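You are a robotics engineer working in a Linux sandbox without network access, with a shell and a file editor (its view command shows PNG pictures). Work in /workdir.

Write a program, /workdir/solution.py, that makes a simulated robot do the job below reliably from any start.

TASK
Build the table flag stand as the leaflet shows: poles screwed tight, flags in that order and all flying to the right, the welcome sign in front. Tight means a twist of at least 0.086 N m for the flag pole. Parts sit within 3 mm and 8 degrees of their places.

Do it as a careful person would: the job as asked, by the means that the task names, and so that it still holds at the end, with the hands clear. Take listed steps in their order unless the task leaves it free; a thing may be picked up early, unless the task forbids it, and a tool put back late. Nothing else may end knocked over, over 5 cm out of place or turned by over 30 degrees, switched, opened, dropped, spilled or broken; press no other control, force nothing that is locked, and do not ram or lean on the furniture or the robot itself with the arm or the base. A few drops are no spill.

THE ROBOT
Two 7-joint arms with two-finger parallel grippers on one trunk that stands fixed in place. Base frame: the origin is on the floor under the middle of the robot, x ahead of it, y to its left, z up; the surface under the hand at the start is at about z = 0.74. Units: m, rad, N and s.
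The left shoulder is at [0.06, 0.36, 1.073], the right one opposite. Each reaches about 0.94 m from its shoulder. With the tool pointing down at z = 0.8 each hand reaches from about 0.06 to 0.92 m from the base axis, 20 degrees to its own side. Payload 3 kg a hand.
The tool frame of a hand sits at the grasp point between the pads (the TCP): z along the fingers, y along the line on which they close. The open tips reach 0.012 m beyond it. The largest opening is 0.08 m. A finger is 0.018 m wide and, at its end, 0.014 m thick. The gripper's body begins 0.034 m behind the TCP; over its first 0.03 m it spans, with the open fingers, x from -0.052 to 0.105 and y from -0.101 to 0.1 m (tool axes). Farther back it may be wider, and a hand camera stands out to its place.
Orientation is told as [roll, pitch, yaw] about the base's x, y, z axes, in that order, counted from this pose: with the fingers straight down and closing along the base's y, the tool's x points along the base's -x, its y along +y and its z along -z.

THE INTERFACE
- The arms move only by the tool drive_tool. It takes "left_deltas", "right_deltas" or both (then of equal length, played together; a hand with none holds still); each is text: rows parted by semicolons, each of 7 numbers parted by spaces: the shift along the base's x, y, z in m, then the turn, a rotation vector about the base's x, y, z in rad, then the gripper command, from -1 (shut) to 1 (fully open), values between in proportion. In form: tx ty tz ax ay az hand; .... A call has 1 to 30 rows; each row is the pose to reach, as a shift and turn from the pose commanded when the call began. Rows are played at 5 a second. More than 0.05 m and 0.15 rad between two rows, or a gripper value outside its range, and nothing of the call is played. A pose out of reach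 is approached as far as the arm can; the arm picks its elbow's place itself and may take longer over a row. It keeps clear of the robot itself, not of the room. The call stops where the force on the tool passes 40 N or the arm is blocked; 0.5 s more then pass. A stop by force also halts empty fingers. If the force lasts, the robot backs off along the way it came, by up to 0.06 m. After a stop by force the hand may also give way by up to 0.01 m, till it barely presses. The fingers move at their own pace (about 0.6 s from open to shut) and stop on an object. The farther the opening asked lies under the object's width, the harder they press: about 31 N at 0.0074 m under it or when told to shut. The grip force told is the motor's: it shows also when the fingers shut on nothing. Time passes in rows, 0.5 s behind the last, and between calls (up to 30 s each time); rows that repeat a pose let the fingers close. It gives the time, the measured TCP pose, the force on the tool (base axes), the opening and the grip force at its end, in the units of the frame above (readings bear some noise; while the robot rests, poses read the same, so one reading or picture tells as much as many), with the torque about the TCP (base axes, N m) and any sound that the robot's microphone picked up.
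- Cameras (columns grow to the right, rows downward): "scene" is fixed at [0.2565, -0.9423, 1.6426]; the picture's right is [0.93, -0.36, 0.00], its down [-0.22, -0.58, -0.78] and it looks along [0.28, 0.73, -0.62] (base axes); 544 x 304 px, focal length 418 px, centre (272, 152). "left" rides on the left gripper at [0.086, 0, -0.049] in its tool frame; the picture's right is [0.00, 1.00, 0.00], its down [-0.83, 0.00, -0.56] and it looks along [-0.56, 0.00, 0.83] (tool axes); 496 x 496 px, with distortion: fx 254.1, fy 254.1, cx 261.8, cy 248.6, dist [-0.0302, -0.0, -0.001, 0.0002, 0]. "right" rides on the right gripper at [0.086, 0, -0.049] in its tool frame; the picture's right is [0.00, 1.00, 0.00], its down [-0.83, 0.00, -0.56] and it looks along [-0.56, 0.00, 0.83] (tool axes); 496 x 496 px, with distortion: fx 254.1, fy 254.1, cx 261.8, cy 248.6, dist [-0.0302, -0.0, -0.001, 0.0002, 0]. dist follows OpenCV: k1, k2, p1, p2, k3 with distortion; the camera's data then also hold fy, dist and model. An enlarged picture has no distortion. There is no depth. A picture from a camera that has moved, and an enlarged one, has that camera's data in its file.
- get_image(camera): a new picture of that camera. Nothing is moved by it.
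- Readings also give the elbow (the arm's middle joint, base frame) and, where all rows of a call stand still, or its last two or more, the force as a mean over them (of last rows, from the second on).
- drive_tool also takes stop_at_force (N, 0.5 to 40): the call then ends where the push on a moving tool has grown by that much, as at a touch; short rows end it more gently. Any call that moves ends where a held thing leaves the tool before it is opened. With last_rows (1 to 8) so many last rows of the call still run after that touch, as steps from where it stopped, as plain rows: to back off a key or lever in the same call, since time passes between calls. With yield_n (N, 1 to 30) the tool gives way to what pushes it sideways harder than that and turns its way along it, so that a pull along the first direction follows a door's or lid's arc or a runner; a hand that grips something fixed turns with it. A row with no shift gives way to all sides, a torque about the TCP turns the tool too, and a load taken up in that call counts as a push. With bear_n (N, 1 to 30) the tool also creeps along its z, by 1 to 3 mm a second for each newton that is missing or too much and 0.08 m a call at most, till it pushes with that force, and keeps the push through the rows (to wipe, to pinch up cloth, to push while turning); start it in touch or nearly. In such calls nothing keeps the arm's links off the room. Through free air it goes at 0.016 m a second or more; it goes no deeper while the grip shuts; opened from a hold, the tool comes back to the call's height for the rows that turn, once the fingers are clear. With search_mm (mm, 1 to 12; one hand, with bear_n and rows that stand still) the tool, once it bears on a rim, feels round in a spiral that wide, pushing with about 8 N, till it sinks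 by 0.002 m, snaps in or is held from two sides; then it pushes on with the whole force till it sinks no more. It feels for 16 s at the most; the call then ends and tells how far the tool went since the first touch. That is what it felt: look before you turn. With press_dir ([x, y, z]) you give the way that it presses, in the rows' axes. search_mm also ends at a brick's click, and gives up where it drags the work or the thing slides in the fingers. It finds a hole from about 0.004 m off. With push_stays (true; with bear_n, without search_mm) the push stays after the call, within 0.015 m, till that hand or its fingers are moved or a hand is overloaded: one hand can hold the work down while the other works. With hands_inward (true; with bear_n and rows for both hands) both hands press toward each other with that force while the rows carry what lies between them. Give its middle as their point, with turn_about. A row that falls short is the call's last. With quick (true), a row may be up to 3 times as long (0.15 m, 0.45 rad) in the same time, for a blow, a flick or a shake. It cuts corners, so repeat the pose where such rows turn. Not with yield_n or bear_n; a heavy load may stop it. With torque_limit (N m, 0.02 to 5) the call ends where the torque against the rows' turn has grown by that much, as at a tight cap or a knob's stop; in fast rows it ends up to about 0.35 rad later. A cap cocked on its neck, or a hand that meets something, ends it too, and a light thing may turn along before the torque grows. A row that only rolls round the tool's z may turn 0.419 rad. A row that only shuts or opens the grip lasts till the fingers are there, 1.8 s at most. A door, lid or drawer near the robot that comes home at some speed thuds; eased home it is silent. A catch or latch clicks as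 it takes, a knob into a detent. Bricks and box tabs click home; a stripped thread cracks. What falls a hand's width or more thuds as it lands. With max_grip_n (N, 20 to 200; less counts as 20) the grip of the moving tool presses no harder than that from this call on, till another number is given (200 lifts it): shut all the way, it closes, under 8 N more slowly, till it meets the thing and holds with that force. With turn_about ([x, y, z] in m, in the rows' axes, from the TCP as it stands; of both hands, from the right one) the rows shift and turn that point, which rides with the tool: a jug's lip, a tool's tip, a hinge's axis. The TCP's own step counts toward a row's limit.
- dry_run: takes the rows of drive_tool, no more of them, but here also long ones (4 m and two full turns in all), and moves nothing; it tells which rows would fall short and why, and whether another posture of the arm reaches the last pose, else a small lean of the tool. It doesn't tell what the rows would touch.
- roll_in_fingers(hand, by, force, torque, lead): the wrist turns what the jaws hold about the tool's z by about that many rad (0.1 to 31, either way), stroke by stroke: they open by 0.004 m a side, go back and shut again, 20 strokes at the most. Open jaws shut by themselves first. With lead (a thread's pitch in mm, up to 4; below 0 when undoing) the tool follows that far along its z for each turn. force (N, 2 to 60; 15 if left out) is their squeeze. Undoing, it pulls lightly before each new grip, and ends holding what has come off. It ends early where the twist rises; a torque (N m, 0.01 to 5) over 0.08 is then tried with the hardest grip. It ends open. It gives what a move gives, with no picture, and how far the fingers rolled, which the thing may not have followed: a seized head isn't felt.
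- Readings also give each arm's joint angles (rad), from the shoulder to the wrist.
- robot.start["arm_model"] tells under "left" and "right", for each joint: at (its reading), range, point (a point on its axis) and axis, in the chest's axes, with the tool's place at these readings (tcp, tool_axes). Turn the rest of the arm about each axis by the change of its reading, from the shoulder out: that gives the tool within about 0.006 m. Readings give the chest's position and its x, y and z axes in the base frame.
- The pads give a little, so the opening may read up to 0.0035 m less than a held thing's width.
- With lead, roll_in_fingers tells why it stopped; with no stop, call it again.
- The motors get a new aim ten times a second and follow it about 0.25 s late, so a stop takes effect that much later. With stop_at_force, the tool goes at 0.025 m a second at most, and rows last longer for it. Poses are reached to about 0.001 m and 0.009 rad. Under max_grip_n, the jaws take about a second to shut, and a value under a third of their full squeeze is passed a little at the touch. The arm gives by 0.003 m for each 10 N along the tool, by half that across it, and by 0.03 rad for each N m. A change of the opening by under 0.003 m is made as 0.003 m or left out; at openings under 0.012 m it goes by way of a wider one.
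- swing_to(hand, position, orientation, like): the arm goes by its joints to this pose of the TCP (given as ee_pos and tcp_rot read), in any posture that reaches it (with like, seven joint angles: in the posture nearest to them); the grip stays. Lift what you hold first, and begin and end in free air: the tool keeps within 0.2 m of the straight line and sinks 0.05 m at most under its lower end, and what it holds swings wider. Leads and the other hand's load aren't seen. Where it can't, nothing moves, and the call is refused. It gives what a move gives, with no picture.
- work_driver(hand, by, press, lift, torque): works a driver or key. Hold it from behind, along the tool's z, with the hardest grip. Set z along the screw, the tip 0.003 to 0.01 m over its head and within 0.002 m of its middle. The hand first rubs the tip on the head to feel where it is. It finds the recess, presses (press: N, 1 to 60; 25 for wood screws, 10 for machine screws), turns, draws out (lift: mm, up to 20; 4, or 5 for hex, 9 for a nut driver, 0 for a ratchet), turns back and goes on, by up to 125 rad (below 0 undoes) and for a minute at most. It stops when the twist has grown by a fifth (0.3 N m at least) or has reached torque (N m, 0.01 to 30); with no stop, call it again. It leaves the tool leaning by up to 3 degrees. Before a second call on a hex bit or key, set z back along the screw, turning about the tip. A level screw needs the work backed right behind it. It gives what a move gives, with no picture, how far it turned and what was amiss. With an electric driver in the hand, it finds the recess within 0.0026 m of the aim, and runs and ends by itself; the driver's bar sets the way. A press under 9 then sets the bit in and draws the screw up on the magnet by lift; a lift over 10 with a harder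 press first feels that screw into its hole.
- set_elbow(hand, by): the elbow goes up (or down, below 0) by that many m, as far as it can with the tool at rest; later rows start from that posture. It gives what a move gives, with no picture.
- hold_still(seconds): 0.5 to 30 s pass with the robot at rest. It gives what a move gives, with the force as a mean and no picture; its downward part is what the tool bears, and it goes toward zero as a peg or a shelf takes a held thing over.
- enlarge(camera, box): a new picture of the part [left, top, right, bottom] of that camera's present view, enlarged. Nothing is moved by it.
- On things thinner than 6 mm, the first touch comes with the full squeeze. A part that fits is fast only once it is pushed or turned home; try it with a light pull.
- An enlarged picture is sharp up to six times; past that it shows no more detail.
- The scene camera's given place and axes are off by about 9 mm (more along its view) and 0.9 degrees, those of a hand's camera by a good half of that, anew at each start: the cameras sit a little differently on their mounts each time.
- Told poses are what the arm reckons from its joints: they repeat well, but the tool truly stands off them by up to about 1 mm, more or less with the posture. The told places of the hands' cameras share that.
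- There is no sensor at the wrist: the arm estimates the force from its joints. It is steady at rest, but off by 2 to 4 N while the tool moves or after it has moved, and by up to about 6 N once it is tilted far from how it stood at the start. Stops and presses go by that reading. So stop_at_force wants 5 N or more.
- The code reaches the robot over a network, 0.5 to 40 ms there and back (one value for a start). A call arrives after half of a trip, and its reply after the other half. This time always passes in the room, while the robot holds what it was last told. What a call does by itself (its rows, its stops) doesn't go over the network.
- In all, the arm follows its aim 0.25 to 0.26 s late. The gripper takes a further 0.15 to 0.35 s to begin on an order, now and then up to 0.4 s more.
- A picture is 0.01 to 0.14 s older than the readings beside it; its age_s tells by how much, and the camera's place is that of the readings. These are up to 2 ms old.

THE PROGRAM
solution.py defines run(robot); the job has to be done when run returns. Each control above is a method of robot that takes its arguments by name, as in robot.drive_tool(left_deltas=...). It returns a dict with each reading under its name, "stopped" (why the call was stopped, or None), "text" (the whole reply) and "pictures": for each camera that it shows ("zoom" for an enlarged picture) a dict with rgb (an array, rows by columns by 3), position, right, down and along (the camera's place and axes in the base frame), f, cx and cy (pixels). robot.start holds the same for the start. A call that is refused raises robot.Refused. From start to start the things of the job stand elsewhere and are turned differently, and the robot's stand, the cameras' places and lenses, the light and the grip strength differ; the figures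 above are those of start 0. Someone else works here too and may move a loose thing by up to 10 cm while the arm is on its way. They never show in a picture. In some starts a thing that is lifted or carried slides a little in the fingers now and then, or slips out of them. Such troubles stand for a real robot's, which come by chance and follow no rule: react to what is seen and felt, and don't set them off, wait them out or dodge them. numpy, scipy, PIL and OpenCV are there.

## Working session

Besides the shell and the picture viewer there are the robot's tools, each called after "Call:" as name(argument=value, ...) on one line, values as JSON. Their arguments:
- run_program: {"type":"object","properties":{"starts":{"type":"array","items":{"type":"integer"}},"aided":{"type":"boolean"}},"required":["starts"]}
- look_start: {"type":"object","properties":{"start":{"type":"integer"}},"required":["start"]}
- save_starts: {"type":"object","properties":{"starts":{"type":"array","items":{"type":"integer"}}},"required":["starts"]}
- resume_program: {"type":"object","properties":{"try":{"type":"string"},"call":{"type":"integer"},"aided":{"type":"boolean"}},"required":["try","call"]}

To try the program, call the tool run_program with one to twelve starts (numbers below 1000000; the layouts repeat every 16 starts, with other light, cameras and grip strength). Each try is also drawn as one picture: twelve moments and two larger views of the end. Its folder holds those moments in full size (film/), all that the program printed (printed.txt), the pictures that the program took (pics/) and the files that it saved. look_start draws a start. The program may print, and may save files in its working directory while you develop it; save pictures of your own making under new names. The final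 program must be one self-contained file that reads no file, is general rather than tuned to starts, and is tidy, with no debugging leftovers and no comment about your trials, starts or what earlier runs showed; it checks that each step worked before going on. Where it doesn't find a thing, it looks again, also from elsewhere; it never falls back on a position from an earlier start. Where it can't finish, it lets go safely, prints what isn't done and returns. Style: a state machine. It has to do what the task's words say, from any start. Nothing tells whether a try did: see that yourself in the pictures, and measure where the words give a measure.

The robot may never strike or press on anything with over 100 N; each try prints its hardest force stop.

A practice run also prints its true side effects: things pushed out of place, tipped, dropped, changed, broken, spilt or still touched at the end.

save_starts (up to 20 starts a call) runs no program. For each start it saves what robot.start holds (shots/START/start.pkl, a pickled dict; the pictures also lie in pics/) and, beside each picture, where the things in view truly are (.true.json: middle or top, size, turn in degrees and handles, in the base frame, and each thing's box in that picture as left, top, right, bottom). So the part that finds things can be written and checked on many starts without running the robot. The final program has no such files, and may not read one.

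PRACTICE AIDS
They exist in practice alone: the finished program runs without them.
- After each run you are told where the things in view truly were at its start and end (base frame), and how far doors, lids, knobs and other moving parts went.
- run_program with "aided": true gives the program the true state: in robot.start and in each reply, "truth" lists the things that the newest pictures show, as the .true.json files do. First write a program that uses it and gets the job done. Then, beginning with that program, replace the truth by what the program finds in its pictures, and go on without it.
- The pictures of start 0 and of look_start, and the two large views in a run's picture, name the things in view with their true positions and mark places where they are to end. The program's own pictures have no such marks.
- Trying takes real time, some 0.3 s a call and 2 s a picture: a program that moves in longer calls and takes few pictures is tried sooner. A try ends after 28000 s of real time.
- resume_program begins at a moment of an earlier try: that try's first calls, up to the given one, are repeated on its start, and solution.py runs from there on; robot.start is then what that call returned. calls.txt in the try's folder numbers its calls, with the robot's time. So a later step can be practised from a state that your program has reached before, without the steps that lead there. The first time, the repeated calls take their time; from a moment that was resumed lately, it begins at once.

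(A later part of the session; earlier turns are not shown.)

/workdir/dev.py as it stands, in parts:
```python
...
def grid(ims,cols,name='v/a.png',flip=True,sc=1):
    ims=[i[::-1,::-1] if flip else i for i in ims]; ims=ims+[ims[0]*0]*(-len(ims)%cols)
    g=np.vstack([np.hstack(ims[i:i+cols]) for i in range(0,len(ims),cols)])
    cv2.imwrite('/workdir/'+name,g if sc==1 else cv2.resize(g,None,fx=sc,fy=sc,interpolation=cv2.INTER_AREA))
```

```bash
cd /workdir && cat src/c_vision.py
```

```text
# ------------------------------------------------------------------ pictures

CAMERA_TILT = math.atan2(0.562, 0.827)
MOUNT = Pose([0.086, 0.0, -0.049], np.array([[0, 1, 0],
                                             [-math.cos(CAMERA_TILT), 0, -math.sin(CAMERA_TILT)],
                                             [-math.sin(CAMERA_TILT), 0, math.cos(CAMERA_TILT)]]).T)


class Camera:
    """What has been learned about one hand's camera."""

    def __init__(self):
        self.mend = np.zeros(6)     # from its told pose to its true one
        self.lift = 0.0             # added to the arm's heights, so that the table is at TABLE
        self.grey = np.zeros(2)     # the tint that it gives to the table


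class View:
    """One undistorted picture of a hand camera."""

    def __init__(self, picture, camera, opening=0.08):
        self.rgb = picture["rgb"]
        self.camera = camera
        self.opening = opening
        self.f = picture["f"]
        self.centre = np.array([picture["cx"], picture["cy"]]) - 0.5
        axes = np.array([picture["right"], picture["down"], picture["along"]]).T
        self.told = Pose(picture["position"], Rotation.from_matrix(axes).as_matrix())
        self.size = self.rgb.shape[1], self.rgb.shape[0]

    @property
    def eye(self):
        return self.told.nudged(self.camera.mend).raised(self.camera.lift)

    @property
    def tool(self):
        return (self.told @ MOUNT.inverse()).raised(self.camera.lift)

    def project(self, points, eye=None):
        eye = eye or self.eye
        q = (np.asarray(points) - eye.p) @ eye.R
        return self.f * q[..., :2] / np.maximum(q[..., 2:], 0.005) + self.centre

    def ray(self, pixel):
        return self.eye.R @ np.r_[(np.asarray(pixel) - self.centre) / self.f, 1.0]

    def on_level(self, pixel, z):
        """Where the ray through a pixel meets the level z."""
        ray, origin = self.ray(pixel), self.eye.p
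        return origin + ray * (z - origin[2]) / ray[2]

    def scale(self, point):
        """Pixels per metre at a point."""
        eye = self.eye
        return self.f / max(0.02, (point - eye.p) @ eye.R[:, 2])

    def tints(self, blur=1.0):
        """Maps of log red/green, log green/blue and log brightness."""
        logs = np.log(cv2.GaussianBlur(self.rgb.astype(np.float32), (0, 0), blur) + 8)
        grey = self.camera.grey.astype(np.float32)
        return logs[..., 0] - logs[..., 1] - grey[0], logs[..., 1] - logs[..., 2] - grey[1], logs[..., 1]

    def cover(self, pieces):
        """The mask of the pixels that convex pieces (in the base frame) cover."""
        mask = np.zeros(self.rgb.shape[:2], np.uint8)
        for piece in pieces:
            hull = cv2.convexHull(np.clip(self.project(piece), -2e4, 2e4).astype(np.float32))
            cv2.fillConvexPoly(mask, np.round(16 * hull).astype(np.int32), 1, shift=4)
        return mask

    def hand_pieces(self):
        """The fingers and the gripper's body, a little too large, in the base frame."""
        half = self.opening / 2 / MM
        pieces = [brick((-32, 32), (-105, 105), (-45, -33))]
        for side in (-1, 1):
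            pieces.append(brick((-10.5, 10.5), side * (half + np.array([-1.5, 16])), (-13, 13.5)))
            pieces.append(np.r_[brick((-11, 11), side * (half + np.array([5, 18])), (-5,)),
                                brick((-13, 13), side * (half + np.array([3, 30])), (-36, -24))])
        tool = self.tool
        return [tool(piece) for piece in pieces]


def ramp(value, low, high):
    return np.clip((value - low) / (high - low), 0, 1)


def brass(a, b, light):
    return np.minimum(b, 1.0)


def darkness(a, b, light):
    return -light


def likeness(tint):
    """A feature that is highest where the picture has this tint."""
    return lambda a, b, light: -np.minimum(np.hypot(a - tint[0], b - tint[1]), 0.8)


def outline(view, pieces, hidden, step=3.0):
    """Points along the visible outline of convex pieces: where they are in space, and their normals in the picture."""
    blocked = view.cover(pieces) | hidden
    points, normals = [], []
    for piece in pieces:
        pixels = view.project(piece)
        corners = cv2.convexHull(pixels.astype(np.float32), returnPoints=False)[:, 0]
        following = np.roll(corners, -1)
        edge = pixels[following] - pixels[corners]
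        length = np.linalg.norm(edge, axis=1) + 1e-9
        way = np.r_[0, np.cumsum(length)]
        along = np.arange(step / 2, way[-1], max(step, way[-1] / 1500))
        k = np.searchsorted(way, along) - 1
        share = ((along - way[k]) / length[k])[:, None]
        point = piece[corners[k]] * (1 - share) + piece[following[k]] * share
        normal = np.c_[edge[k, 1], -edge[k, 0]] / length[k, None]
        outside = np.round(view.project(point) + 2 * normal).astype(int)
        seen = np.all((outside > 4) & (outside < np.array(view.size) - 5), axis=1)
        seen[seen] = blocked[outside[seen, 1], outside[seen, 0]] == 0
        points.append(point[seen])
        normals.append(normal[seen])
    return np.concatenate(points), np.concatenate(normals)


def best_shift(feature, pixels, normals, reach):
    """The shift in the picture, up to reach, that lays an outline best onto rising edges."""
    smooth = cv2.GaussianBlur(feature, (0, 0), 1.5)
    slope = np.dstack([cv2.Sobel(smooth, -1, 1, 0), cv2.Sobel(smooth, -1, 0, 1)]) / 8
    slope /= np.linalg.norm(slope, axis=2, keepdims=True) + 0.02
    slope = cv2.copyMakeBorder(slope, *[reach] * 4, cv2.BORDER_CONSTANT)
    spots = np.round(pixels).astype(int)
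    low, high = spots.min(0), spots.max(0) + 1
    template = np.zeros((high[1] - low[1], high[0] - low[0], 2), np.float32)
    np.add.at(template, (spots[:, 1] - low[1], spots[:, 0] - low[0]), -normals / len(normals))
    score = cv2.matchTemplate(slope[low[1]:high[1] + 2 * reach, low[0]:high[0] + 2 * reach], template, cv2.TM_CCORR)
    offsets = np.arange(-reach, reach + 1) / reach
    score -= (0.03 * (offsets[:, None] ** 2 + offsets ** 2)).astype(np.float32)
    return np.array(cv2.minMaxLoc(score)[3], float) - reach


def nearest_edges(feature, pixels, normals, reach):
    """How far along each normal the feature falls off most steeply, and by how much."""
    steps = np.arange(-reach - 1.5, reach + 1.6, 0.5)
    spots = (pixels[:, None] + normals[:, None] * steps[:, None]).astype(np.float32)
    profile = cv2.remap(feature, spots[..., 0], spots[..., 1], cv2.INTER_CUBIC, borderMode=cv2.BORDER_REPLICATE)
    fall = profile[:, :-4] - profile[:, 4:]
    k = fall[:, 1:-1].argmax(1) + 1
    before, peak, after = (fall[np.arange(len(k)), k + j] for j in (-1, 0, 1))
    return steps[k + 2] + 0.5 * np.clip(0.5 * (before - after) / np.minimum(before - 2 * peak + after, -1e-6), -1, 1), peak


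def fit(views, shape, guess, feature, spread, reach, behind=(), pivot=(0, 0, 0)):
    """Lays a shape's outline onto pictures.

    spread tells how far (mm, mrad) the pose may differ from the guess, along and about the guess's own
    axes through the pivot; reach is how far off the guess may look; behind lists pieces that hide the shape.
    Returns the pose and, of the worst picture, the share of the outline that has an edge under it.
    """
    spread = np.maximum(np.array(spread, float), 1e-3)
    maps = [feature(*view.tints()).astype(np.float32) for view in views]
    eyes = [view.eye for view in views]
    masks = [cv2.dilate(view.cover(view.hand_pieces() + list(behind)), np.ones((7, 7), np.uint8)) for view in views]
    anchor = guess @ Pose(pivot)

    def posed(x):
        return anchor.nudged(x[:6] * spread * MM) @ Pose(pivot).inverse()

    def misfit(x, matches):
        pose = posed(x)
        gaps = [weight * (((view.project(pose(own), eye) - spots) * normals).sum(1) + x[6])
                for view, eye, (own, normals, spots, weight) in zip(views, eyes, matches)]
        return np.concatenate(gaps)

    x, quality = np.zeros(7), 0.0
    for window in (None, 7, 4, 3, 3):
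        pose, matches, shares = posed(x), [], []
        for view, picture, mask in zip(views, maps, masks):
            points, normals = outline(view, [pose(piece) for piece in shape], mask)
            if len(points) < 12:
                return guess, 0.0
            pixels = view.project(points)
            if window is None:
                shift = best_shift(picture, pixels, normals, max(2, round(reach * view.scale(points.mean(0)))))
                spots, weight = pixels + shift, np.ones(len(pixels))
            else:
                offset, strength = nearest_edges(picture, pixels, normals, window)
                spots = pixels + normals * offset[:, None]
                weight = ramp(strength, 0.02, 0.10) / np.sqrt(1 + ((offset - x[6]) / (0.35 * window)) ** 2)
                shares.append(np.mean((strength > 0.04) & (np.abs(offset - x[6]) < 1.6)))
            matches.append((pose.inverse()(points), normals, spots, weight * min(1.0, 6 / math.sqrt(len(points)))))
        x = least_squares(lambda y: np.r_[misfit(y, matches), y], x, max_nfev=8).x
        quality = min(shares, default=0.0)
    return posed(x), float(quality)


def calibrate(camera, groups, shape, place):
    """Finds a camera's true place on the hand from pictures of one standing part.

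    The pictures of a group share the arm's posture, and so its small error.
    Returns what is left unexplained, in metres; the camera is changed only if that is little.
    """
    middle = np.concatenate(shape).mean(0)
    sights = []
    for number, views in enumerate(groups):
        for view in views:
            pose, quality = fit([view], shape, Pose(place), brass, (30, 30, 10, 0, 0, 0), 25 * MM)
            if quality < 0.6:
                return math.inf
            sights.append((number, view, view.project(pose(middle)), view.scale(place) * MM))

    def misses(x):
        errors = MM * x[9:].reshape(-1, 3)
        return np.concatenate([(view.project(place + middle + MM * x[6:9] + errors[number],
                                             view.told.nudged(MM * x[:6])) - pixel) / scale
                               for number, view, pixel, scale in sights])

    weights = np.r_[[1 / 8] * 3, [1 / 12] * 3, 1 / 30, 1 / 30, 1 / 5, [1 / 0.2] * (3 * len(groups))]
    x = least_squares(lambda y: np.r_[misses(y) / 0.07, y * weights], np.zeros(len(weights))).x
    left_over = MM * np.abs(misses(x)).max()
    if left_over < 0.6 * MM:
        camera.mend, camera.lift = MM * x[:6], -MM * x[8]
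    return left_over
```

```bash
cd /workdir && cat src/d_survey.py dev.py t6.py lib0.py tr.py mont.py; sed -n '/^def run/,$p' solution.py
```

```text
# ------------------------------------------------------------------ the survey

class Survey:
    """Pictures of the whole table, fused into maps seen from above, one level at a time."""

    CELL = 2.5 * MM
    CORNER = np.array([0.22, -0.70])
    SIZE = (360, 620)

    def __init__(self, views):
        self.views = views
        self.tints = [view.tints(0.7) for view in views]
        self.clear = [1 - cv2.dilate(view.cover(view.hand_pieces()), np.ones((31, 31), np.uint8)) for view in views]
        self.x, self.y = (self.CORNER[k] + self.CELL * index for k, index in enumerate(np.indices(self.SIZE)))

    def level(self, z, *memberships):
        """For each membership function, its mean over the pictures that show each cell at height z."""
        cells = np.dstack([self.x, self.y, np.full(self.SIZE, z)])
        sums = np.zeros((len(memberships) + 1,) + self.SIZE, np.float32)
        for view, tints, clear in zip(self.views, self.tints, self.clear):
            u, v = np.moveaxis(view.project(cells).astype(np.float32), 2, 0)
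            nearness = (0.3 ** 2 / ((cells - view.eye.p) ** 2).sum(2)) ** 2
            weight = cv2.remap(clear, u, v, cv2.INTER_NEAREST) * nearness
            sums[-1] += weight
            for k, membership in enumerate(memberships):
                sums[k] += weight * cv2.remap(membership(*tints).astype(np.float32), u, v, cv2.INTER_LINEAR)
        return sums[:-1] / (sums[-1] + 1e-4)

    def mean_over(self, level, inside, radius, yaw=0.0):
        """A map's mean round each cell, over the offsets (x, y in a frame turned by yaw) that inside accepts."""
        n = round(radius / self.CELL)
        dx, dy = (np.indices((2 * n + 1, 2 * n + 1)) - n) * self.CELL
        kernel = inside(dx * math.cos(yaw) + dy * math.sin(yaw), dy * math.cos(yaw) - dx * math.sin(yaw))
        return cv2.filter2D(level, -1, (kernel / kernel.sum()).astype(np.float32), borderType=cv2.BORDER_CONSTANT)

    def over_ring(self, level, inner, outer):
        return self.mean_over(level, lambda x, y: (np.hypot(x, y) >= inner) & (np.hypot(x, y) <= outer), outer)

    def peak(self, score):
        cell = np.unravel_index(score.argmax(), score.shape)
        return np.array([self.x[cell], self.y[cell], TABLE]), float(score[cell])

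    def slab(self, inner, outer, half_x, half_y, yaws):
        """The best pose of a rectangle that holds the map inner and is framed by the map outer."""
        def score(yaw):
            def grown(by):
                return lambda x, y: (np.abs(x) < half_x + by) & (np.abs(y) < half_y + by)
            radius = math.hypot(half_x, half_y) + 0.03
            frame = self.mean_over(outer, lambda x, y: grown(0.018)(x, y) & ~grown(0.002)(x, y), radius, yaw)
            return self.peak(self.mean_over(inner, grown(0), radius, yaw) * (0.2 + frame))

        yaw = max(yaws, key=lambda angle: score(angle)[1])
        yaw = max(yaw + np.radians(np.arange(-3, 3.1, 1)), key=lambda angle: score(angle)[1])
        place, value = score(yaw)
        return Pose(place, yawed(yaw)), value

    def loose_parts(self):
        """The rosettes and the standing finials on the bare table, as lists of places."""
        found = []
        taken = np.zeros(self.SIZE, bool)
        for z, core, ring in ((TABLE + 7 * MM, 13 * MM, (23 * MM, 30 * MM)), (TABLE + 21 * MM, 5 * MM, (15 * MM, 22 * MM))):
            metal, bare = self.level(z, is_brass, is_table)
            score = self.over_ring(metal, 0, core) * ramp(self.over_ring(bare, *ring), 0.3, 0.75)
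            places = []
            while len(places) < 6:
                place, value = self.peak(np.where(taken, 0, score))
                if value < (0.62 if core > 0.01 else 0.4):
                    break
                places.append(place)
                taken |= np.hypot(self.x - place[0], self.y - place[1]) < core + 14 * MM
            found.append(places)
        return found

    def base(self):
        wood, bare, light = self.level(BASE_TOP, is_dark_wood, is_table, lambda a, b, light: light)
        pose, value = self.slab(wood, bare, 0.19, 0.045, np.radians(np.arange(0, 180, 6)))
        if value < 0.5:
            return None
        pose = Pose(at_height(pose.p, BASE_TOP), pose.R)

        def slot_depth(candidate):
            across = SLOT_PLACE[1] + MM * np.arange(-12, 11, 2.0)
            points = candidate(np.array([[(x, y, 0) for x in np.linspace(-0.05, 0.05, 21)] for y in across]))
            cells = ((points[..., :2] - self.CORNER) / self.CELL).astype(np.float32)
            profile = cv2.remap(light, cells[..., 1], cells[..., 0], cv2.INTER_LINEAR).mean(1)
            return np.max(np.minimum(profile[:-6], profile[6:]) - profile[3:-3])

        return max(pose, Pose(pose.p, pose.R @ yawed(math.pi)), key=slot_depth)

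    def block(self):
        """The block that holds the poles."""
        wood, bare = self.level(BLOCK_TOP, is_light_wood, is_table)
        pose, value = self.slab(wood, bare, 0.06, 0.06, np.radians(np.arange(-45, 45, 6)))
        return Pose(at_height(pose.p, BLOCK_FLOOR), pose.R) if value > 0.6 else None

    def flags(self):
        """The flags in the rack, by colour: the foot of the sleeve, with x toward the free end."""
        members = [lambda a, b, light, tint=tint: ramp(np.hypot(a - tint[0], b - tint[1]), 0.5, 0.3)
                   for tint in FLAG_TINTS.values()]
        high = self.level(RACK_TOP + FLAG_HEIGHT - 4 * MM, *members)
        over = self.level(RACK_TOP + FLAG_HEIGHT + 14 * MM, *members)
        maps = dict(zip(FLAG_TINTS, high * (1 - 0.8 * over)))
        anchor, _ = self.peak(self.over_ring(maps["green"], 0, 0.05) * self.over_ring(maps["red"], 0, 0.1))
        near = np.hypot(self.x - anchor[0], self.y - anchor[1]) < 0.18

        def panels(yaw):
            return {colour: self.peak(near * self.mean_over(
                level, lambda x, y: (np.abs(x) < 0.045) & (np.abs(y) < 0.004), 0.046, yaw)) for colour, level in maps.items()}

        yaw = max(np.radians(np.arange(-150, -29, 3)), key=lambda angle: sum(v for _, v in panels(angle).values()))
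        return {colour: Pose(at_height(place, RACK_TOP), yawed(yaw)) @ Pose([-39.5 * MM, 0, 0])
                for colour, (place, value) in panels(yaw).items() if value > 0.2}


def is_table(a, b, light):
    return ramp(np.hypot(a, 0.7 * b), 0.16, 0.08)


def is_brass(a, b, light):
    return ramp(b, 0.3, 0.55) * ramp(np.abs(a - 0.2), 0.5, 0.35)


def is_dark_wood(a, b, light):
    return ramp(a, 0.06, 0.14) * ramp(b - a, 0.1, 0.02) * ramp(a, 0.8, 0.6)


def is_light_wood(a, b, light):
    return ramp(a, 0.08, 0.15) * ramp(b, 0.15, 0.25) * ramp(b - a, -0.02, 0.06)


def table_tint(views):
    """The tint that a camera gives to the table: the commonest one in the middle of the work area."""
    cells = np.array([(x, y, TABLE) for x in np.arange(0.35, 0.8, 0.01) for y in np.arange(-0.25, 0.45, 0.01)])
    samples = []
    for view in views:
        a, b, _ = view.tints(2.0)
        u, v = np.round(view.project(cells)).astype(int).T
        seen = (u >= 0) & (u < view.size[0]) & (v >= 0) & (v < 0.7 * view.size[1])
        samples.append(np.c_[a[v[seen], u[seen]], b[v[seen], u[seen]]] + view.camera.grey)
    samples = np.concatenate(samples)
    tint = np.median(samples, 0)
    for radius in (0.15, 0.08):
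        tint = np.median(samples[np.linalg.norm(samples - tint, axis=1) < radius], 0)
    return tint

import glob,pickle,time,sys
for f in sorted(glob.glob('/workdir/src/*.py')): exec(compile(open(f).read(),f,'exec'))
np.set_printoptions(precision=2,suppress=True,linewidth=200)
def draw(view,pieces,sc=1,col=(255,0,255),im=None,hid=True):
    if im is None: im=cv2.resize(view.rgb,None,fx=sc,fy=sc,interpolation=cv2.INTER_CUBIC)[...,::-1].copy()
    m=view.cover(view.hand_pieces()) if hid else np.zeros(view.rgb.shape[:2],np.uint8)
    if len(pieces):
      P,n=outline(view,pieces,m)
      for p in view.project(P): cv2.circle(im,tuple(np.round((p+0.5)*sc-0.5).astype(int)),1 if sc>1 else 0,col,-1)
    return im
def grid(ims,cols,name='v/a.png',flip=True,sc=1):
    ims=[i[::-1,::-1] if flip else i for i in ims]; ims=ims+[ims[0]*0]*(-len(ims)%cols)
    g=np.vstack([np.hstack(ims[i:i+cols]) for i in range(0,len(ims),cols)])
    cv2.imwrite('/workdir/'+name,g if sc==1 else cv2.resize(g,None,fx=sc,fy=sc,interpolation=cv2.INTER_AREA))
from dev import *
import tr
def check(S,s):
    T=tr.things(s); g=lambda n:[t for t in T if t['name']==n]
    t0=time.time(); ro,fi=S.loose_parts(); out=[]
    for L,n in((ro,'rosette'),(fi,'ball finial')):
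        out.append('%s %s'%(n[:3],[round(1000*min(flat_distance(p,t['centre']) for t in g(n))) for p in L]))
    b=S.base(); t=g('weighted flag base')[0]
    out.append('base %s %.0f'%((b.p-t['centre'])[:2]*1000,math.degrees(wrap(b.yaw-math.radians(t['yaw'])))) if b else 'NOBASE')
    k=S.block(); out.append('block %s'%[round(1000*min(flat_distance(p,t['centre']) for p in k(BLOCK_HOLES))) for t in g('flag pole')] if k else 'NOBLOCK')
    F=S.flags(); out.append(' '.join('%s%s'%(c[0],np.round((p([0.0395,0,0])-t['centre'])[:2]*1000)) for (c,p),t in zip(F.items(),g('table flag')))+' %.0f'%math.degrees(wrap(list(F.values())[0].yaw-math.radians(g('table flag')[0]['yaw']))))
    print('   ',*out,'%.1fs'%(time.time()-t0))
cal={}
for r in sorted(glob.glob('runs/00[67]_start*'),key=lambda r:int(r.split('start')[1])):
    s=int(r.split('start')[1]); st,log=pickle.load(open(r+'/log.pkl','rb'))
    C={h:Camera() for h in HANDS}
    V=[View(e['pic'],C[e['hand']]) for e in log if e['tag']=='survey']
    for h in HANDS: C[h].grey=table_tint([v for v in V if v.camera is C[h]])
    print(s); 
    if len(sys.argv)>1: check(Survey(V),s)
    for h in HANDS:
        E=[e for e in log if e['hand']==h and e['tag'][0]=='cal']; c=E[0]['tag'][2].copy(); sh=ROSETTE if c[2]<0.75 else FINIAL; c[2]=TABLE
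        G=[[View(e['pic'],C[h]) for e in E if e['tag'][1]==g] for g in range(6)]
        e1=calibrate(C[h],G,sh,c)
        print('   ',h[0],'%.2f'%(e1*1000),C[h].mend*1000,'%.2f'%(C[h].lift*1000),C[h].grey,end='')
    print(); check(Survey(V),s); cal[s]={h:C[h].__dict__ for h in HANDS}
pickle.dump(cal,open('cal.pkl','wb'))
import numpy as np, cv2, pickle, math
from scipy.spatial.transform import Rotation as Rot
R0=np.diag([-1.,1.,-1.])
def ori(roll=0,pitch=0,yaw=0):
    return Rot.from_euler('xyz',[roll,pitch,yaw]).as_matrix()@R0
class Bot:
    def __init__(s,robot):
        s.r=robot; s.last=robot.start
        s.p={h:np.array(robot.start[h+'_ee_pos']) for h in('left','right')}
        s.R={h:ori(*robot.start[h+'_tcp_rot']) for h in('left','right')}
        s.g={h:(robot.start[h+'_opening']/0.04-1) for h in('left','right')}
        s.g={h:min(1,v) for h,v in s.g.items()}
    def move(s,h,p=None,R=None,g=None,step=0.04,rstep=0.13,hold=0,**kw):
        p=s.p[h] if p is None else np.array(p,float); R=s.R[h] if R is None else R
        g=s.g[h] if g is None else g
        d=p-s.p[h]; w=Rot.from_matrix(R@s.R[h].T).as_rotvec()
        n=max(1,math.ceil(np.linalg.norm(d)/step),math.ceil(np.linalg.norm(w)/rstep))
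        if n+hold>30:
            s.move(h,s.p[h]+d/2,Rot.from_rotvec(w/2).as_matrix()@s.R[h],g,step,rstep,**kw)
            return s.move(h,p,R,g,step,rstep,hold,**kw)
        rows=[list(d*min(1,(i+1)/n))+list(w*min(1,(i+1)/n))+[g] for i in range(n+hold)]
        o=s.r.drive_tool(**{h+'_deltas':'; '.join(' '.join('%.5f'%v for v in r) for r in rows)},**kw)
        s.last=o; s.g[h]=g
        if o['stopped']:
            print('stopped',o['stopped']); s.p[h]=np.array(o[h+'_ee_pos']); s.R[h]=ori(*o[h+'_tcp_rot'])
        else: s.p[h]=p; s.R[h]=R
        return o
import json,pickle,sys
def things(s):
    T={}
    for c in ['scene','left','right']:
        for t in json.load(open(f'shots/{s}/pics/000_{c}.true.json'))['things']:
            T[(t['name'],tuple(t['centre']))]=t
    return [T[k] for k in sorted(T)]
if __name__=='__main__':
  for s in range(16):
    d=pickle.load(open(f'shots/{s}/start.pkl','rb'))
    print('==',s,d['left_ee_pos'],d['right_ee_pos'],d['left_tcp_rot'],d['right_tcp_rot'],d['chest position'])
    by={}
    for t in things(s): by.setdefault(t['name'],[]).append(t)
    for n,l in by.items():
        print('  ',n,set(tuple(t['size']) for t in l),' '.join('(%.3f %.3f %.3f|%d)'%(*t['centre'],t['yaw']) for t in l))
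import sys
from PIL import Image
# mont.py out cols scale rot files...
out,cols,sc,rot=sys.argv[1],int(sys.argv[2]),float(sys.argv[3]),int(sys.argv[4])
ims=[Image.open(f).convert('RGB') for f in sys.argv[5:]]
ims=[i.rotate(rot,expand=True).resize((int((i.width if rot%180==0 else i.height)*sc),int((i.height if rot%180==0 else i.width)*sc)),Image.LANCZOS) for i in ims]
w=max(i.width for i in ims);h=max(i.height for i in ims)
W=Image.new('RGB',(w*cols,h*((len(ims)+cols-1)//cols)))
for k,i in enumerate(ims): W.paste(i,(w*(k%cols),h*(k//cols)))
W.save(out)
def run(robot):
    b=Bot(robot); log=[]
    def shot(h,tag,pt=None,rad=None,box=None):
        if pt is not None:
            c=MR@(b.R[h].T@(np.array(pt)-b.p[h])-MP); u=262+254*c[0]/c[2]; v=249+254*c[1]/c[2]; r=max(41,254*rad/c[2])
            u=min(max(u,r),496-r); v=min(max(v,r),496-r)
            box=[int(u-r),int(v-r),int(u+r),int(v+r)]
        try: pic=robot.enlarge(camera=h,box=box)['pictures']['zoom']
        except robot.Refused as e:
            print('refused',e); pic=robot.get_image(camera=h)['pictures'][h]
        log.append(dict(tag=tag,hand=h,pic=pic,read={k:v for k,v in b.last.items() if k not in('pictures','truth')}))
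    T=robot.start['truth']
    if isinstance(T,dict): T=T.get('things',T)
    for x,yl,yr in ((0.42,0.45,-0.08),(0.42,0.18,-0.35),(0.66,0.18,-0.35),(0.66,0.45,-0.08)):
        both(b,([x,yl,1.12],ori()),([x,yr,1.12],ori()))
        for h in('left','right'): shot(h,'survey',box=[42,0,482,440])
    both(b,([0.35,0.42,1.15],ori()),([0.60,0.05,1.13],ori(0,-0.7,0)))
    shot('right','leaflet',box=[90,60,430,330])
    both(b,([0.35,0.42,1.15],ori()),([0.35,-0.42,1.15],ori()))
    poles=np.mean([t['centre'] for t in T if t['name']=='flag pole'],0)
    for h,home in(('left',[0.55,0.15]),('right',[0.55,-0.2])):
        c=[np.array(t['centre']) for t in T if t['name'] in('rosette','ball finial') and np.linalg.norm((np.array(t['centre'])-poles)[:2])>0.27]
        c=min(c,key=lambda p:np.linalg.norm(p[:2]-home)); print(h,c)
        y0=math.atan2(c[1]-(0.36 if h=='left' else -0.36),c[0]-0.06)*0.5
        b.move(h,[c[0],c[1],1.1],ori(0,0,y0))
        for g,(z,yaws) in enumerate(((1.02,(0,-1.5,1.5)),(0.86,(1.5,0,-1.5)))):
            for y in yaws:
                b.move(h,[c[0],c[1],z],ori(0,0,y0+y),hold=3); shot(h,('cal',g,c),c,0.035)
        for g,(dy,roll) in enumerate(((0.05,0),(-0.05,0),(0,0.4),(0,-0.4))):
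            R=ori(roll,0,y0); b.move(h,c+R@np.array([0,dy,-0.13]),R,hold=3); shot(h,('cal',g+2,c),c,0.035)
        b.move(h,[c[0],c[1],1.1],ori(0,0,y0))
        b.move(h,[0.35,0.42 if h=='left' else -0.42,1.15],ori())
    pickle.dump((robot.start,log),open('log.pkl','wb'))
```

View /workdir/start0/pics/000_scene.png

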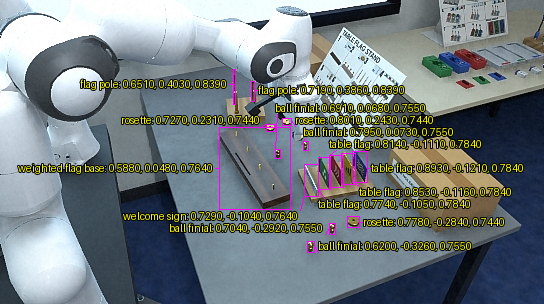

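```bash
cd /workdir && ls runs/004_start7/pics | tr '\n' ' '; ls v | tr '\n' ' '; python tr.py | cut -c1-260 | head -130
```

```text
000_left.json 000_left.png 000_right.json 000_right.png 000_scene.json 000_scene.png 002_left.json 002_left.png 003_zoom.json 003_zoom.png 004_zoom.json 004_zoom.png 005_zoom.json 005_zoom.png 007_left.json 007_left.png 008_zoom.json 008_zoom.png 012_left.json 012_left.png 013_zoom.json 013_zoom.png 015_left.json 015_left.png 016_zoom.json 016_zoom.png 020_right.json 020_right.png 021_zoom.json 021_zoom.png 023_right.json 023_right.png 024_zoom.json 024_zoom.png 027_right.json 027_right.png 028_zoom.json 028_zoom.png 031_right.json 031_right.png 032_zoom.json 032_zoom.png a.png b.png scenes0.png scenes1.png == 0 [0.3473, 0.6657, 0.9903] [0.6142, -0.1786, 1.0587] [-0.002, 0.002, 0.0] [0.0, 0.0, 0.0] [-0.0, 0.0001, 1.0731]
   ball finial {(0.016, 0.016, 0.031)} (0.620 -0.326 0.755|144) (0.691 0.068 0.755|54) (0.704 -0.292 0.755|58) (0.795 0.073 0.755|-69)
   flag pole {(0.016, 0.016, 0.185)} (0.651 0.403 0.839|76) (0.719 0.386 0.839|76)
   rosette {(0.034, 0.034, 0.009)} (0.727 0.231 0.744|-109) (0.778 -0.284 0.744|23) (0.801 0.243 0.744|-117) (0.802 0.139 0.744|99)
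   table flag {(0.091, 0.012, 0.056)} (0.774 -0.105 0.784|-98) (0.814 -0.111 0.784|-98) (0.853 -0.116 0.784|-98) (0.893 -0.121 0.784|-98)
   weighted flag base {(0.38, 0.09, 0.049)} (0.588 0.048 0.764|-87)
   welcome sign {(0.12, 0.003, 0.036)} (0.729 -0.104 0.764|-98)
== 1 [0.5416, 0.3087, 1.0962] [0.4054, -0.0647, 1.0817] [0.0, 0.0, 0.0] [0.0, 0.0, 0.0] [-0.0, 0.0, 1.073]
   ball finial {(0.016, 0.016, 0.031)} (0.498 0.045 0.755|-53) (0.500 -0.074 0.755|-2) (0.547 -0.095 0.755|-16) (0.802 0.086 0.755|179)
   flag pole {(0.016, 0.016, 0.185)} (0.740 0.482 0.839|89) (0.810 0.480 0.839|89)
   rosette {(0.034, 0.034, 0.009)} (0.715 0.095 0.744|-42) (0.747 0.233 0.744|34) (0.753 0.022 0.744|142) (0.815 0.216 0.744|-113)
   table flag {(0.091, 0.012, 0.056)} (0.722 -0.155 0.784|-89) (0.762 -0.155 0.784|-89) (0.802 -0.155 0.784|-89) (0.842 -0.154 0.784|-89)
   weighted flag base {(0.38, 0.09, 0.049)} (0.615 0.150 0.764|-90)
   welcome sign {(0.12, 0.003, 0.036)} (0.677 -0.161 0.764|-89)
== 2 [0.6291, 0.2949, 1.0063] [0.5121, -0.3124, 1.0208] [-0.002, 0.0, 0.002] [0.0, 0.0, 0.0] [0.0001, 0.0, 1.073]
   ball finial {(0.016, 0.016, 0.031)} (0.444 -0.080 0.755|151) (0.648 -0.007 0.755|20) (0.745 -0.381 0.755|-72) (0.756 0.088 0.755|100)
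   flag pole {(0.016, 0.016, 0.185)} (0.576 0.372 0.839|95) (0.646 0.378 0.839|95)
   rosette {(0.034, 0.034, 0.009)} (0.440 0.037 0.744|-108) (0.647 0.135 0.744|76) (0.721 0.026 0.744|-145) (0.789 -0.080 0.744|72)
   table flag {(0.091, 0.012, 0.056)} (0.557 -0.250 0.784|-94) (0.596 -0.253 0.784|-94) (0.636 -0.255 0.784|-94) (0.676 -0.258 0.784|-94)
   weighted flag base {(0.38, 0.09, 0.049)} (0.565 0.050 0.764|-90)
   welcome sign {(0.12, 0.003, 0.036)} (0.511 -0.252 0.764|-94)
== 3 [0.519, 0.2206, 0.995] [0.474, -0.2212, 1.0931] [0.0, 0.0, 0.002] [0.0, 0.0, 0.002] [-0.0002, -0.0002, 1.0729]
   ball finial {(0.016, 0.016, 0.031)} (0.491 -0.393 0.755|-67) (0.603 -0.361 0.755|157) (0.690 -0.054 0.755|-81) (0.789 -0.348 0.755|88)
   flag pole {(0.016, 0.016, 0.185)} (0.729 0.387 0.839|62) (0.791 0.354 0.839|62)
   rosette {(0.034, 0.034, 0.009)} (0.456 0.049 0.744|-82) (0.479 -0.007 0.744|-11) (0.719 0.189 0.744|124) (0.736 -0.018 0.744|-161)
   table flag {(0.091, 0.012, 0.056)} (0.705 -0.203 0.784|-92) (0.745 -0.204 0.784|-92) (0.785 -0.206 0.784|-92) (0.825 -0.207 0.784|-92)
   weighted flag base {(0.38, 0.09, 0.049)} (0.565 0.050 0.764|-90)
   welcome sign {(0.12, 0.003, 0.036)} (0.660 -0.206 0.764|-92)
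== 4 [0.5503, 0.348, 1.0388] [0.5976, -0.1029, 1.0842] [0.0, 0.0, 0.002] [-0.001, 0.0, -0.002] [-0.0001, -0.0001, 1.073]
   ball finial {(0.016, 0.016, 0.031)} (0.451 -0.266 0.755|25) (0.581 -0.193 0.755|134) (0.637 -0.221 0.755|-29) (0.731 -0.234 0.755|157)
   flag pole {(0.016, 0.016, 0.185)} (0.660 0.457 0.839|98) (0.729 0.466 0.839|98)
   rosette {(0.034, 0.034, 0.009)} (0.386 0.277 0.744|59) (0.534 0.409 0.744|35) (0.640 0.570 0.744|-47) (0.769 0.058 0.744|90)
   table flag {(0.091, 0.012, 0.056)} (0.700 -0.070 0.784|-94) (0.740 -0.073 0.784|-94) (0.780 -0.075 0.784|-94) (0.820 -0.078 0.784|-94)
   weighted flag base {(0.38, 0.09, 0.049)} (0.508 0.063 0.764|-94)
   welcome sign {(0.12, 0.003, 0.036)} (0.655 -0.073 0.764|-94)
== 5 [0.4938, 0.3103, 1.0255] [0.5274, -0.1112, 1.0107] [0.0, 0.0, 0.0] [-0.002, 0.0, 0.003] [-0.0002, 0.0001, 1.073]
   ball finial {(0.016, 0.016, 0.031)} (0.506 -0.045 0.755|150) (0.518 -0.094 0.755|101) (0.686 0.149 0.755|94) (0.736 -0.141 0.755|37)
   flag pole {(0.016, 0.016, 0.185)} (0.643 0.546 0.839|81) (0.712 0.534 0.839|81)
   rosette {(0.034, 0.034, 0.009)} (0.651 0.321 0.744|83) (0.755 0.259 0.744|58) (0.756 0.173 0.744|23) (0.816 -0.134 0.744|175)
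   table flag {(0.091, 0.012, 0.056)} (0.696 0.013 0.784|-81) (0.736 0.019 0.784|-81) (0.775 0.024 0.784|-81) (0.815 0.030 0.784|-81)
   weighted flag base {(0.38, 0.09, 0.049)} (0.529 0.207 0.764|-99)
   welcome sign {(0.12, 0.003, 0.036)} (0.653 0.001 0.764|-81)
== 6 [0.51, 0.4085, 1.0852] [0.431, -0.5567, 1.0502] [0.0, 0.0, 0.0] [0.0, 0.0, 0.002] [-0.0002, 0.0001, 1.0729]
   ball finial {(0.016, 0.016, 0.031)} (0.397 -0.081 0.755|82) (0.442 0.087 0.755|139) (0.559 -0.052 0.755|-135) (0.697 -0.233 0.755|-3)
   flag pole {(0.016, 0.016, 0.185)} (0.530 0.584 0.839|80) (0.599 0.572 0.839|80)
   rosette {(0.034, 0.034, 0.009)} (0.463 0.218 0.744|61) (0.713 0.257 0.744|-68) (0.790 0.227 0.744|175) (0.830 0.370 0.744|-90)
   table flag {(0.091, 0.012, 0.056)} (0.740 -0.065 0.784|-90) (0.780 -0.065 0.784|-90) (0.820 -0.065 0.784|-90) (0.860 -0.065 0.784|-90)
   weighted flag base {(0.38, 0.09, 0.049)} (0.615 0.200 0.764|-90)
   welcome sign {(0.12, 0.003, 0.036)} (0.695 -0.070 0.764|-90)
== 7 [0.4611, 0.3257, 1.044] [0.5633, -0.1562, 1.0284] [0.0, -0.002, 0.002] [0.0, 0.0, 0.002] [0.0, -0.0, 1.0729]
   ball finial {(0.016, 0.016, 0.031)} (0.543 0.006 0.755|44) (0.565 -0.147 0.755|-61) (0.638 -0.050 0.755|146) (0.777 -0.205 0.755|-171)
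   flag pole {(0.016, 0.016, 0.185)} (0.655 0.525 0.839|90) (0.725 0.525 0.839|90)
   rosette {(0.034, 0.034, 0.009)} (0.494 0.375 0.744|93) (0.572 0.587 0.744|-50) (0.718 0.198 0.744|-115) (0.813 0.128 0.744|60)
   table flag {(0.091, 0.012, 0.056)} (0.738 -0.067 0.784|-88) (0.778 -0.065 0.784|-88) (0.818 -0.064 0.784|-88) (0.858 -0.062 0.784|-88)
   weighted flag base {(0.38, 0.09, 0.049)} (0.623 0.214 0.764|-89)
   welcome sign {(0.12, 0.003, 0.036)} (0.693 -0.074 0.764|-88)
== 8 [0.53, 0.2372, 1.0288] [0.5024, -0.1282, 1.0603] [0.0, -0.002, 0.0] [0.0, 0.0, 0.002] [-0.0, 0.0001, 1.0731]
   ball finial {(0.016, 0.016, 0.031)} (0.361 0.008 0.755|-153) (0.475 -0.060 0.755|43) (0.629 -0.272 0.755|-147) (0.709 0.071 0.755|173)
   flag pole {(0.016, 0.016, 0.185)} (0.563 0.473 0.839|50) (0.617 0.429 0.839|50)
   rosette {(0.034, 0.034, 0.009)} (0.476 -0.011 0.744|-75) (0.680 -0.047 0.744|-122) (0.699 0.160 0.744|-140) (0.756 -0.003 0.744|-84)
   table flag {(0.091, 0.012, 0.056)} (0.701 -0.164 0.784|-92) (0.741 -0.165 0.784|-92) (0.781 -0.167 0.784|-92) (0.821 -0.168 0.784|-92)
   weighted flag base {(0.38, 0.09, 0.049)} (0.565 0.100 0.764|-90)
   welcome sign {(0.12, 0.003, 0.036)} (0.656 -0.168 0.764|-92)
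== 9 [0.4688, 0.277, 1.0716] [0.6014, -0.1677, 1.0355] [0.0, 0.0, 0.002] [0.0, 0.0, 0.0] [-0.0001, -0.0, 1.0732]
   ball finial {(0.016, 0.016, 0.031)} (0.464 -0.144 0.755|98) (0.604 -0.288 0.755|-162) (0.673 -0.291 0.755|56) (0.742 -0.061 0.755|-174)
   flag pole {(0.016, 0.016, 0.185)} (0.622 0.424 0.839|92) (0.692 0.426 0.839|92)
   rosette {(0.034, 0.034, 0.009)} (0.485 0.034 0.744|-149) (0.789 0.203 0.744|160) (0.790 0.370 0.744|-143) (0.798 -0.002 0.744|-10)
   table flag {(0.091, 0.012, 0.056)} (0.680 -0.181 0.784|-89) (0.720 -0.180 0.784|-89) (0.760 -0.180 0.784|-89) (0.800 -0.179 0.784|-89)
   weighted flag base {(0.38, 0.09, 0.049)} (0.648 0.109 0.764|-85)
   welcome sign {(0.12, 0.003, 0.036)} (0.635 -0.187 0.764|-89)
== 10 [0.5863, 0.1416, 1.0163] [0.5521, -0.3086, 1.0275] [0.0, 0.0, 0.0] [0.0, 0.0, 0.0] [0.0, 0.0002, 1.0728]
   ball finial {(0.016, 0.016, 0.031)} (0.527 -0.504 0.755|-1) (0.623 -0.383 0.755|-107) (0.669 -0.407 0.755|31) (0.898 -0.117 0.755|120)
   flag pole {(0.016, 0.016, 0.185)} (0.738 0.272 0.839|81) (0.807 0.261 0.839|81)
   rosette {(0.034, 0.034, 0.009)} (0.589 0.215 0.744|47) (0.717 -0.028 0.744|-71) (0.731 0.425 0.744|-57) (0.825 0.021 0.744|102)
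   table flag {(0.091, 0.012, 0.056)} (0.692 -0.245 0.784|-92) (0.732 -0.246 0.784|-92) (0.772 -0.248 0.784|-92) (0.812 -0.250 0.784|-92)
   weighted flag base {(0.38, 0.09, 0.049)} (0.423 -0.127 0.764|101)
   welcome sign {(0.12, 0.003, 0.036)} (0.647 -0.248 0.764|-92)
== 11 [0.5473, 0.3074, 1.0143] [0.5541, -0.2459, 1.0873] [0.0, -0.002, 0.0] [0.0, 0.0, 0.0] [-0.0001, 0.0001, 1.0732]
   ball finial {(0.016, 0.016, 0.031)} (0.475 -0.017 0.755|73) (0.522 -0.202 0.755|-57) (0.636 -0.424 0.755|104) (0.644 -0.038 0.755|-89)
   flag pole {(0.016, 0.016, 0.185)} (0.624 0.392 0.839|84) (0.693 0.385 0.839|84)
   rosette {(0.034, 0.034, 0.009)} (0.453 0.089 0.744|102) (0.664 0.102 0.744|152) (0.731 0.229 0.744|168) (0.846 -0.048 0.744|-87)
   table flag {(0.091, 0.012, 0.056)} (0.702 -0.233 0.784|-89) (0.742 -0.233 0.784|-89) (0.782 -0.232 0.784|-89) (0.822 -0.231 0.784|-89)
   weighted flag base {(0.38, 0.09, 0.049)} (0.560 0.063 0.764|-89)
   welcome sign {(0.12, 0.003, 0.036)} (0.657 -0.240 0.764|-89)
== 12 [0.4259, 0.3318, 1.0772] [0.5414, -0.1045, 1.0928] [0.001, 0.002, -0.002] [0.0, 0.0, 0.0] [0.0, -0.0001, 1.0729]
   ball finial {(0.016, 0.016, 0.031)} (0.489 -0.102 0.755|175) (0.503 -0.168 0.755|-25) (0.681 0.286 0.755|-149) (0.761 0.072 0.755|139)
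   flag pole {(0.016, 0.016, 0.185)} (0.684 0.479 0.839|87) (0.754 0.476 0.839|87)
   rosette {(0.034, 0.034, 0.009)} (0.462 -0.051 0.744|81) (0.521 0.441 0.744|65) (0.658 0.112 0.744|22) (0.734 0.279 0.744|-85)
   table flag {(0.091, 0.012, 0.056)} (0.699 -0.100 0.784|-90) (0.739 -0.100 0.784|-90) (0.779 -0.099 0.784|-90) (0.819 -0.099 0.784|-90)
   weighted flag base {(0.38, 0.09, 0.049)} (0.491 0.195 0.764|67)
   welcome sign {(0.12, 0.003, 0.036)} (0.654 -0.106 0.764|-90)
== 13 [0.4726, 0.4369, 1.0178] [0.4843, -0.0344, 1.0291] [0.0, 0.0, 0.002] [0.0, 0.0, 0.0] [-0.0, 0.0001, 1.0731]
   ball finial {(0.016, 0.016, 0.031)} (0.535 0.084 0.755|-11) (0.750 0.095 0.755|-85) (0.822 -0.178 0.755|-148)
   flag pole {(0.016, 0.016, 0.185)} (0.564 0.603 0.839|101) (0.577 0.535 0.839|101) (0.633 0.617 0.839|101)
   rosette {(0.034, 0.034, 0.009)} (0.725 0.423 0.744|137) (0.746 0.147 0.744|-1) (0.780 0.283 0.744|-136) (0.866 0.374 0.744|-171)
   table flag {(0.091, 0.012, 0.056)} (0.699 -0.016 0.784|-93) (0.739 -0.018 0.784|-93) (0.779 -0.020 0.784|-93) (0.819 -0.022 0.784|-93)
   weighted flag base {(0.38, 0.09, 0.049)} (0.618 0.259 0.764|-93)
   welcome sign {(0.12, 0.003, 0.036)} (0.653 -0.020 0.764|-93)
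== 14 [0.3134, 0.6946, 0.9975] [0.4116, -0.5893, 1.0926] [0.0, 0.0, 0.0] [0.0, 0.0, 0.0] [-0.0, 0.0, 1.0728]
   ball finial {(0.016, 0.016, 0.031)} (0.544 -0.121 0.755|-33) (0.592 -0.240 0.755|111) (0.741 0.082 0.755|-93) (0.752 -0.002 0.755|6)
   flag pole {(0.016, 0.016, 0.185)} (0.626 0.471 0.839|100) (0.694 0.484 0.839|100)
   rosette {(0.034, 0.034, 0.009)} (0.518 0.276 0.744|73) (0.639 0.281 0.744|38) (0.711 0.281 0.744|53) (0.802 0.161 0.744|115)
   table flag {(0.091, 0.012, 0.056)} (0.653 -0.124 0.784|-91) (0.693 -0.125 0.784|-91) (0.733 -0.125 0.784|-91) (0.773 -0.125 0.784|-91)
   weighted flag base {(0.38, 0.09, 0.049)} (0.517 0.092 0.764|-21)
   welcome sign {(0.12, 0.003, 0.036)} (0.608 -0.129 0.764|-91)
== 15 [0.6581, 0.1648, 1.0011] [0.5924, -0.3346, 1.0651] [0.0, 0.0, 0.0] [0.0, 0.0, 0.0] [-0.0002, 0.0001, 1.0731]
   ball finial {(0.016, 0.016, 0.031)} (0.409 -0.229 0.755|109) (0.648 0.051 0.755|39) (0.653 -0.063 0.755|-80) (0.659 -0.445 0.755|19)
   flag pole {(0.016, 0.016, 0.185)} (0.617 0.294 0.839|95) (0.687 0.299 0.839|95)
   rosette {(0.034, 0.034, 0.009)} (0.435 -0.058 0.744|-156) (0.461 0.186 0.744|135) (0.678 -0.111 0.744|-81) (0.679 0.103 0.744|169)
   table flag {(0.091, 0.012, 0.056)} (0.702 -0.302 0.784|-87) (0.742 -0.300 0.784|-87) (0.782 -0.298 0.784|-87) (0.822 -0.296 0.784|-87)
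   weighted flag base {(0.38, 0.09, 0.049)} (0.565 -0.050 0.764|-90)
   welcome sign {(0.12, 0.003, 0.036)} (0.657 -0.310 0.764|-87)
```

```bash
cd /workdir && P=runs/004_start7/pics; python mont.py v/a.png 4 0.8 180 $P/003_zoom.png $P/004_zoom.png $P/005_zoom.png $P/008_zoom.png $P/012_left.png $P/013_zoom.png $P/016_zoom.png $P/021_zoom.png $P/023_right.png $P/024_zoom.png $P/028_zoom.png $P/032_zoom.png
```

```text
(no output)
```

View /workdir/v/a.png

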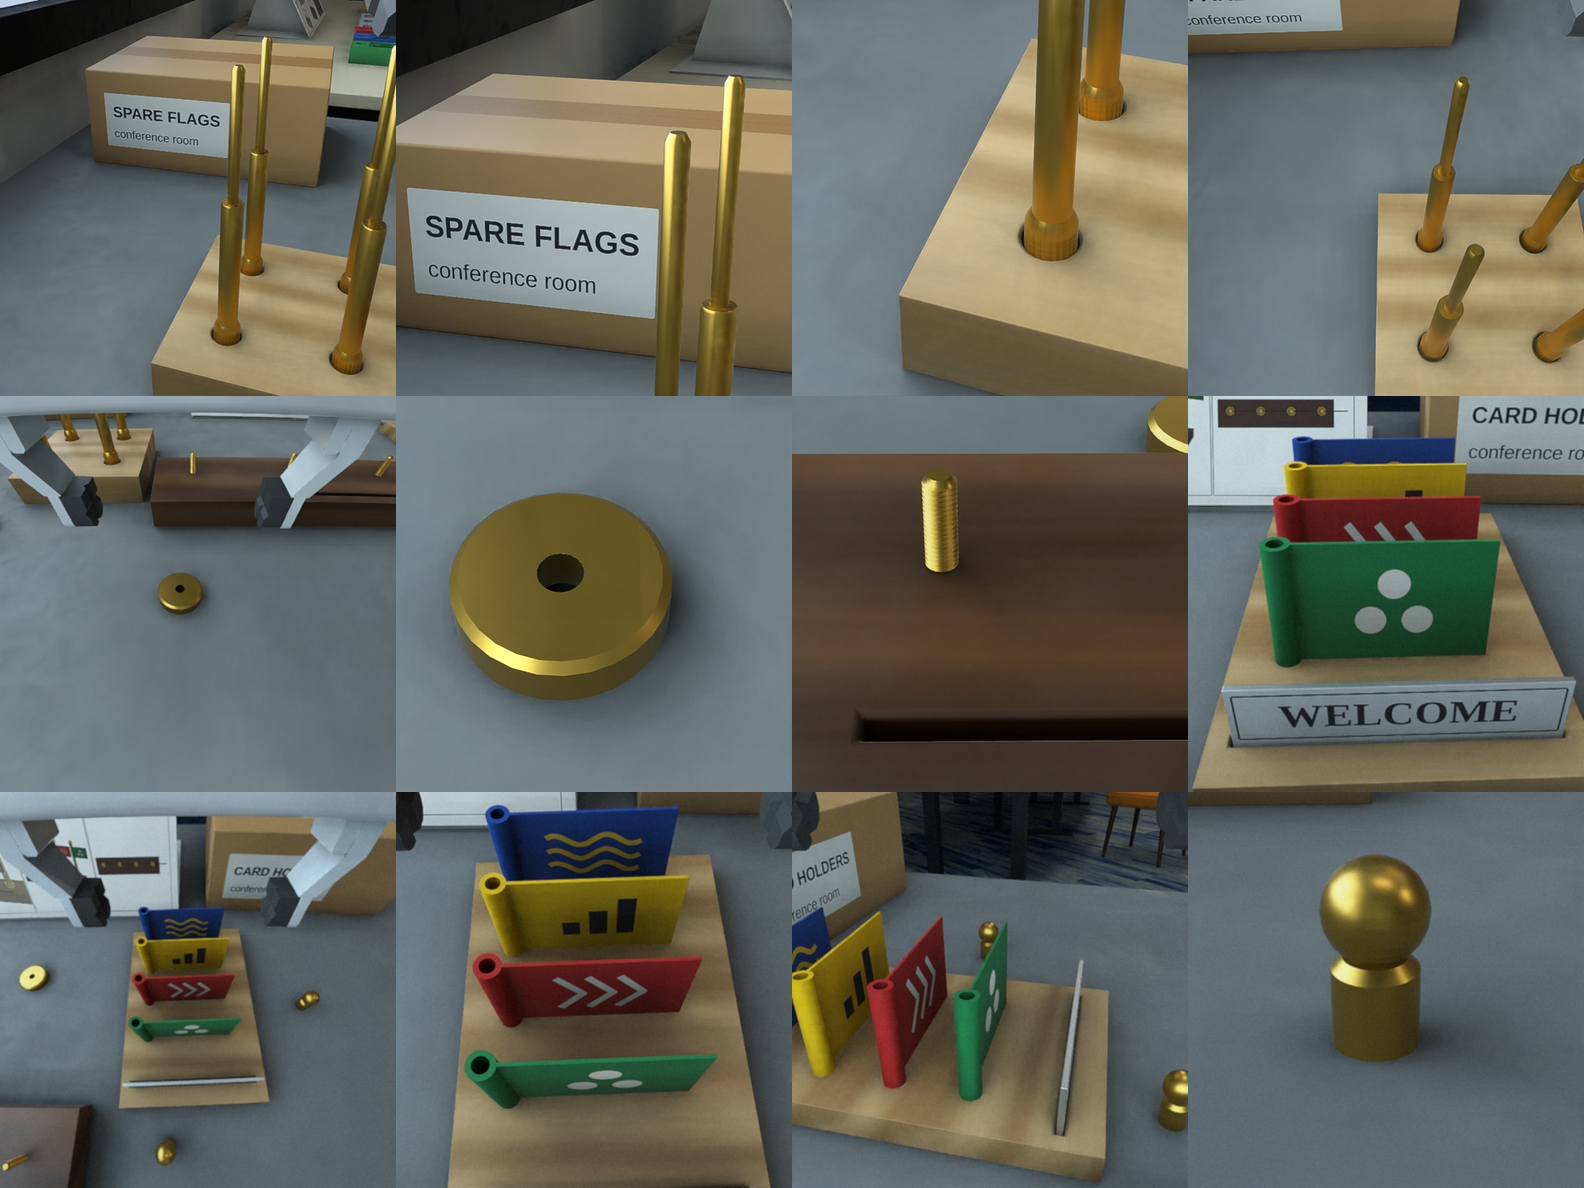

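```bash
cd /workdir && cat > t7.py <<'E'
from dev import *
ims=[]
for r in ['007_start1','007_start10','007_start14','007_start6']:
    st,log=pickle.load(open('runs/'+r+'/log.pkl','rb'))
    e=[e for e in log if e['tag']=='leaflet'][0]
    ims.append(e['pic']['rgb'][...,::-1].copy())
grid(ims,2,sc=1.5)
E
python t7.py; ls runs/002_start1/pics runs/003_start7/pics | tr '\n' ' '
```

```text
runs/002_start1/pics: 000_left.json 000_left.png 000_right.json 000_right.png 000_scene.json 000_scene.png  runs/003_start7/pics: 000_left.json 000_left.png 000_right.json 000_right.png 000_scene.json 000_scene.png 003_right.json 003_right.png 004_zoom.json 004_zoom.png 005_zoom.json 005_zoom.png 006_zoom.json 006_zoom.png 008_zoom.json 008_zoom.png 009_zoom.json 009_zoom.png 
```

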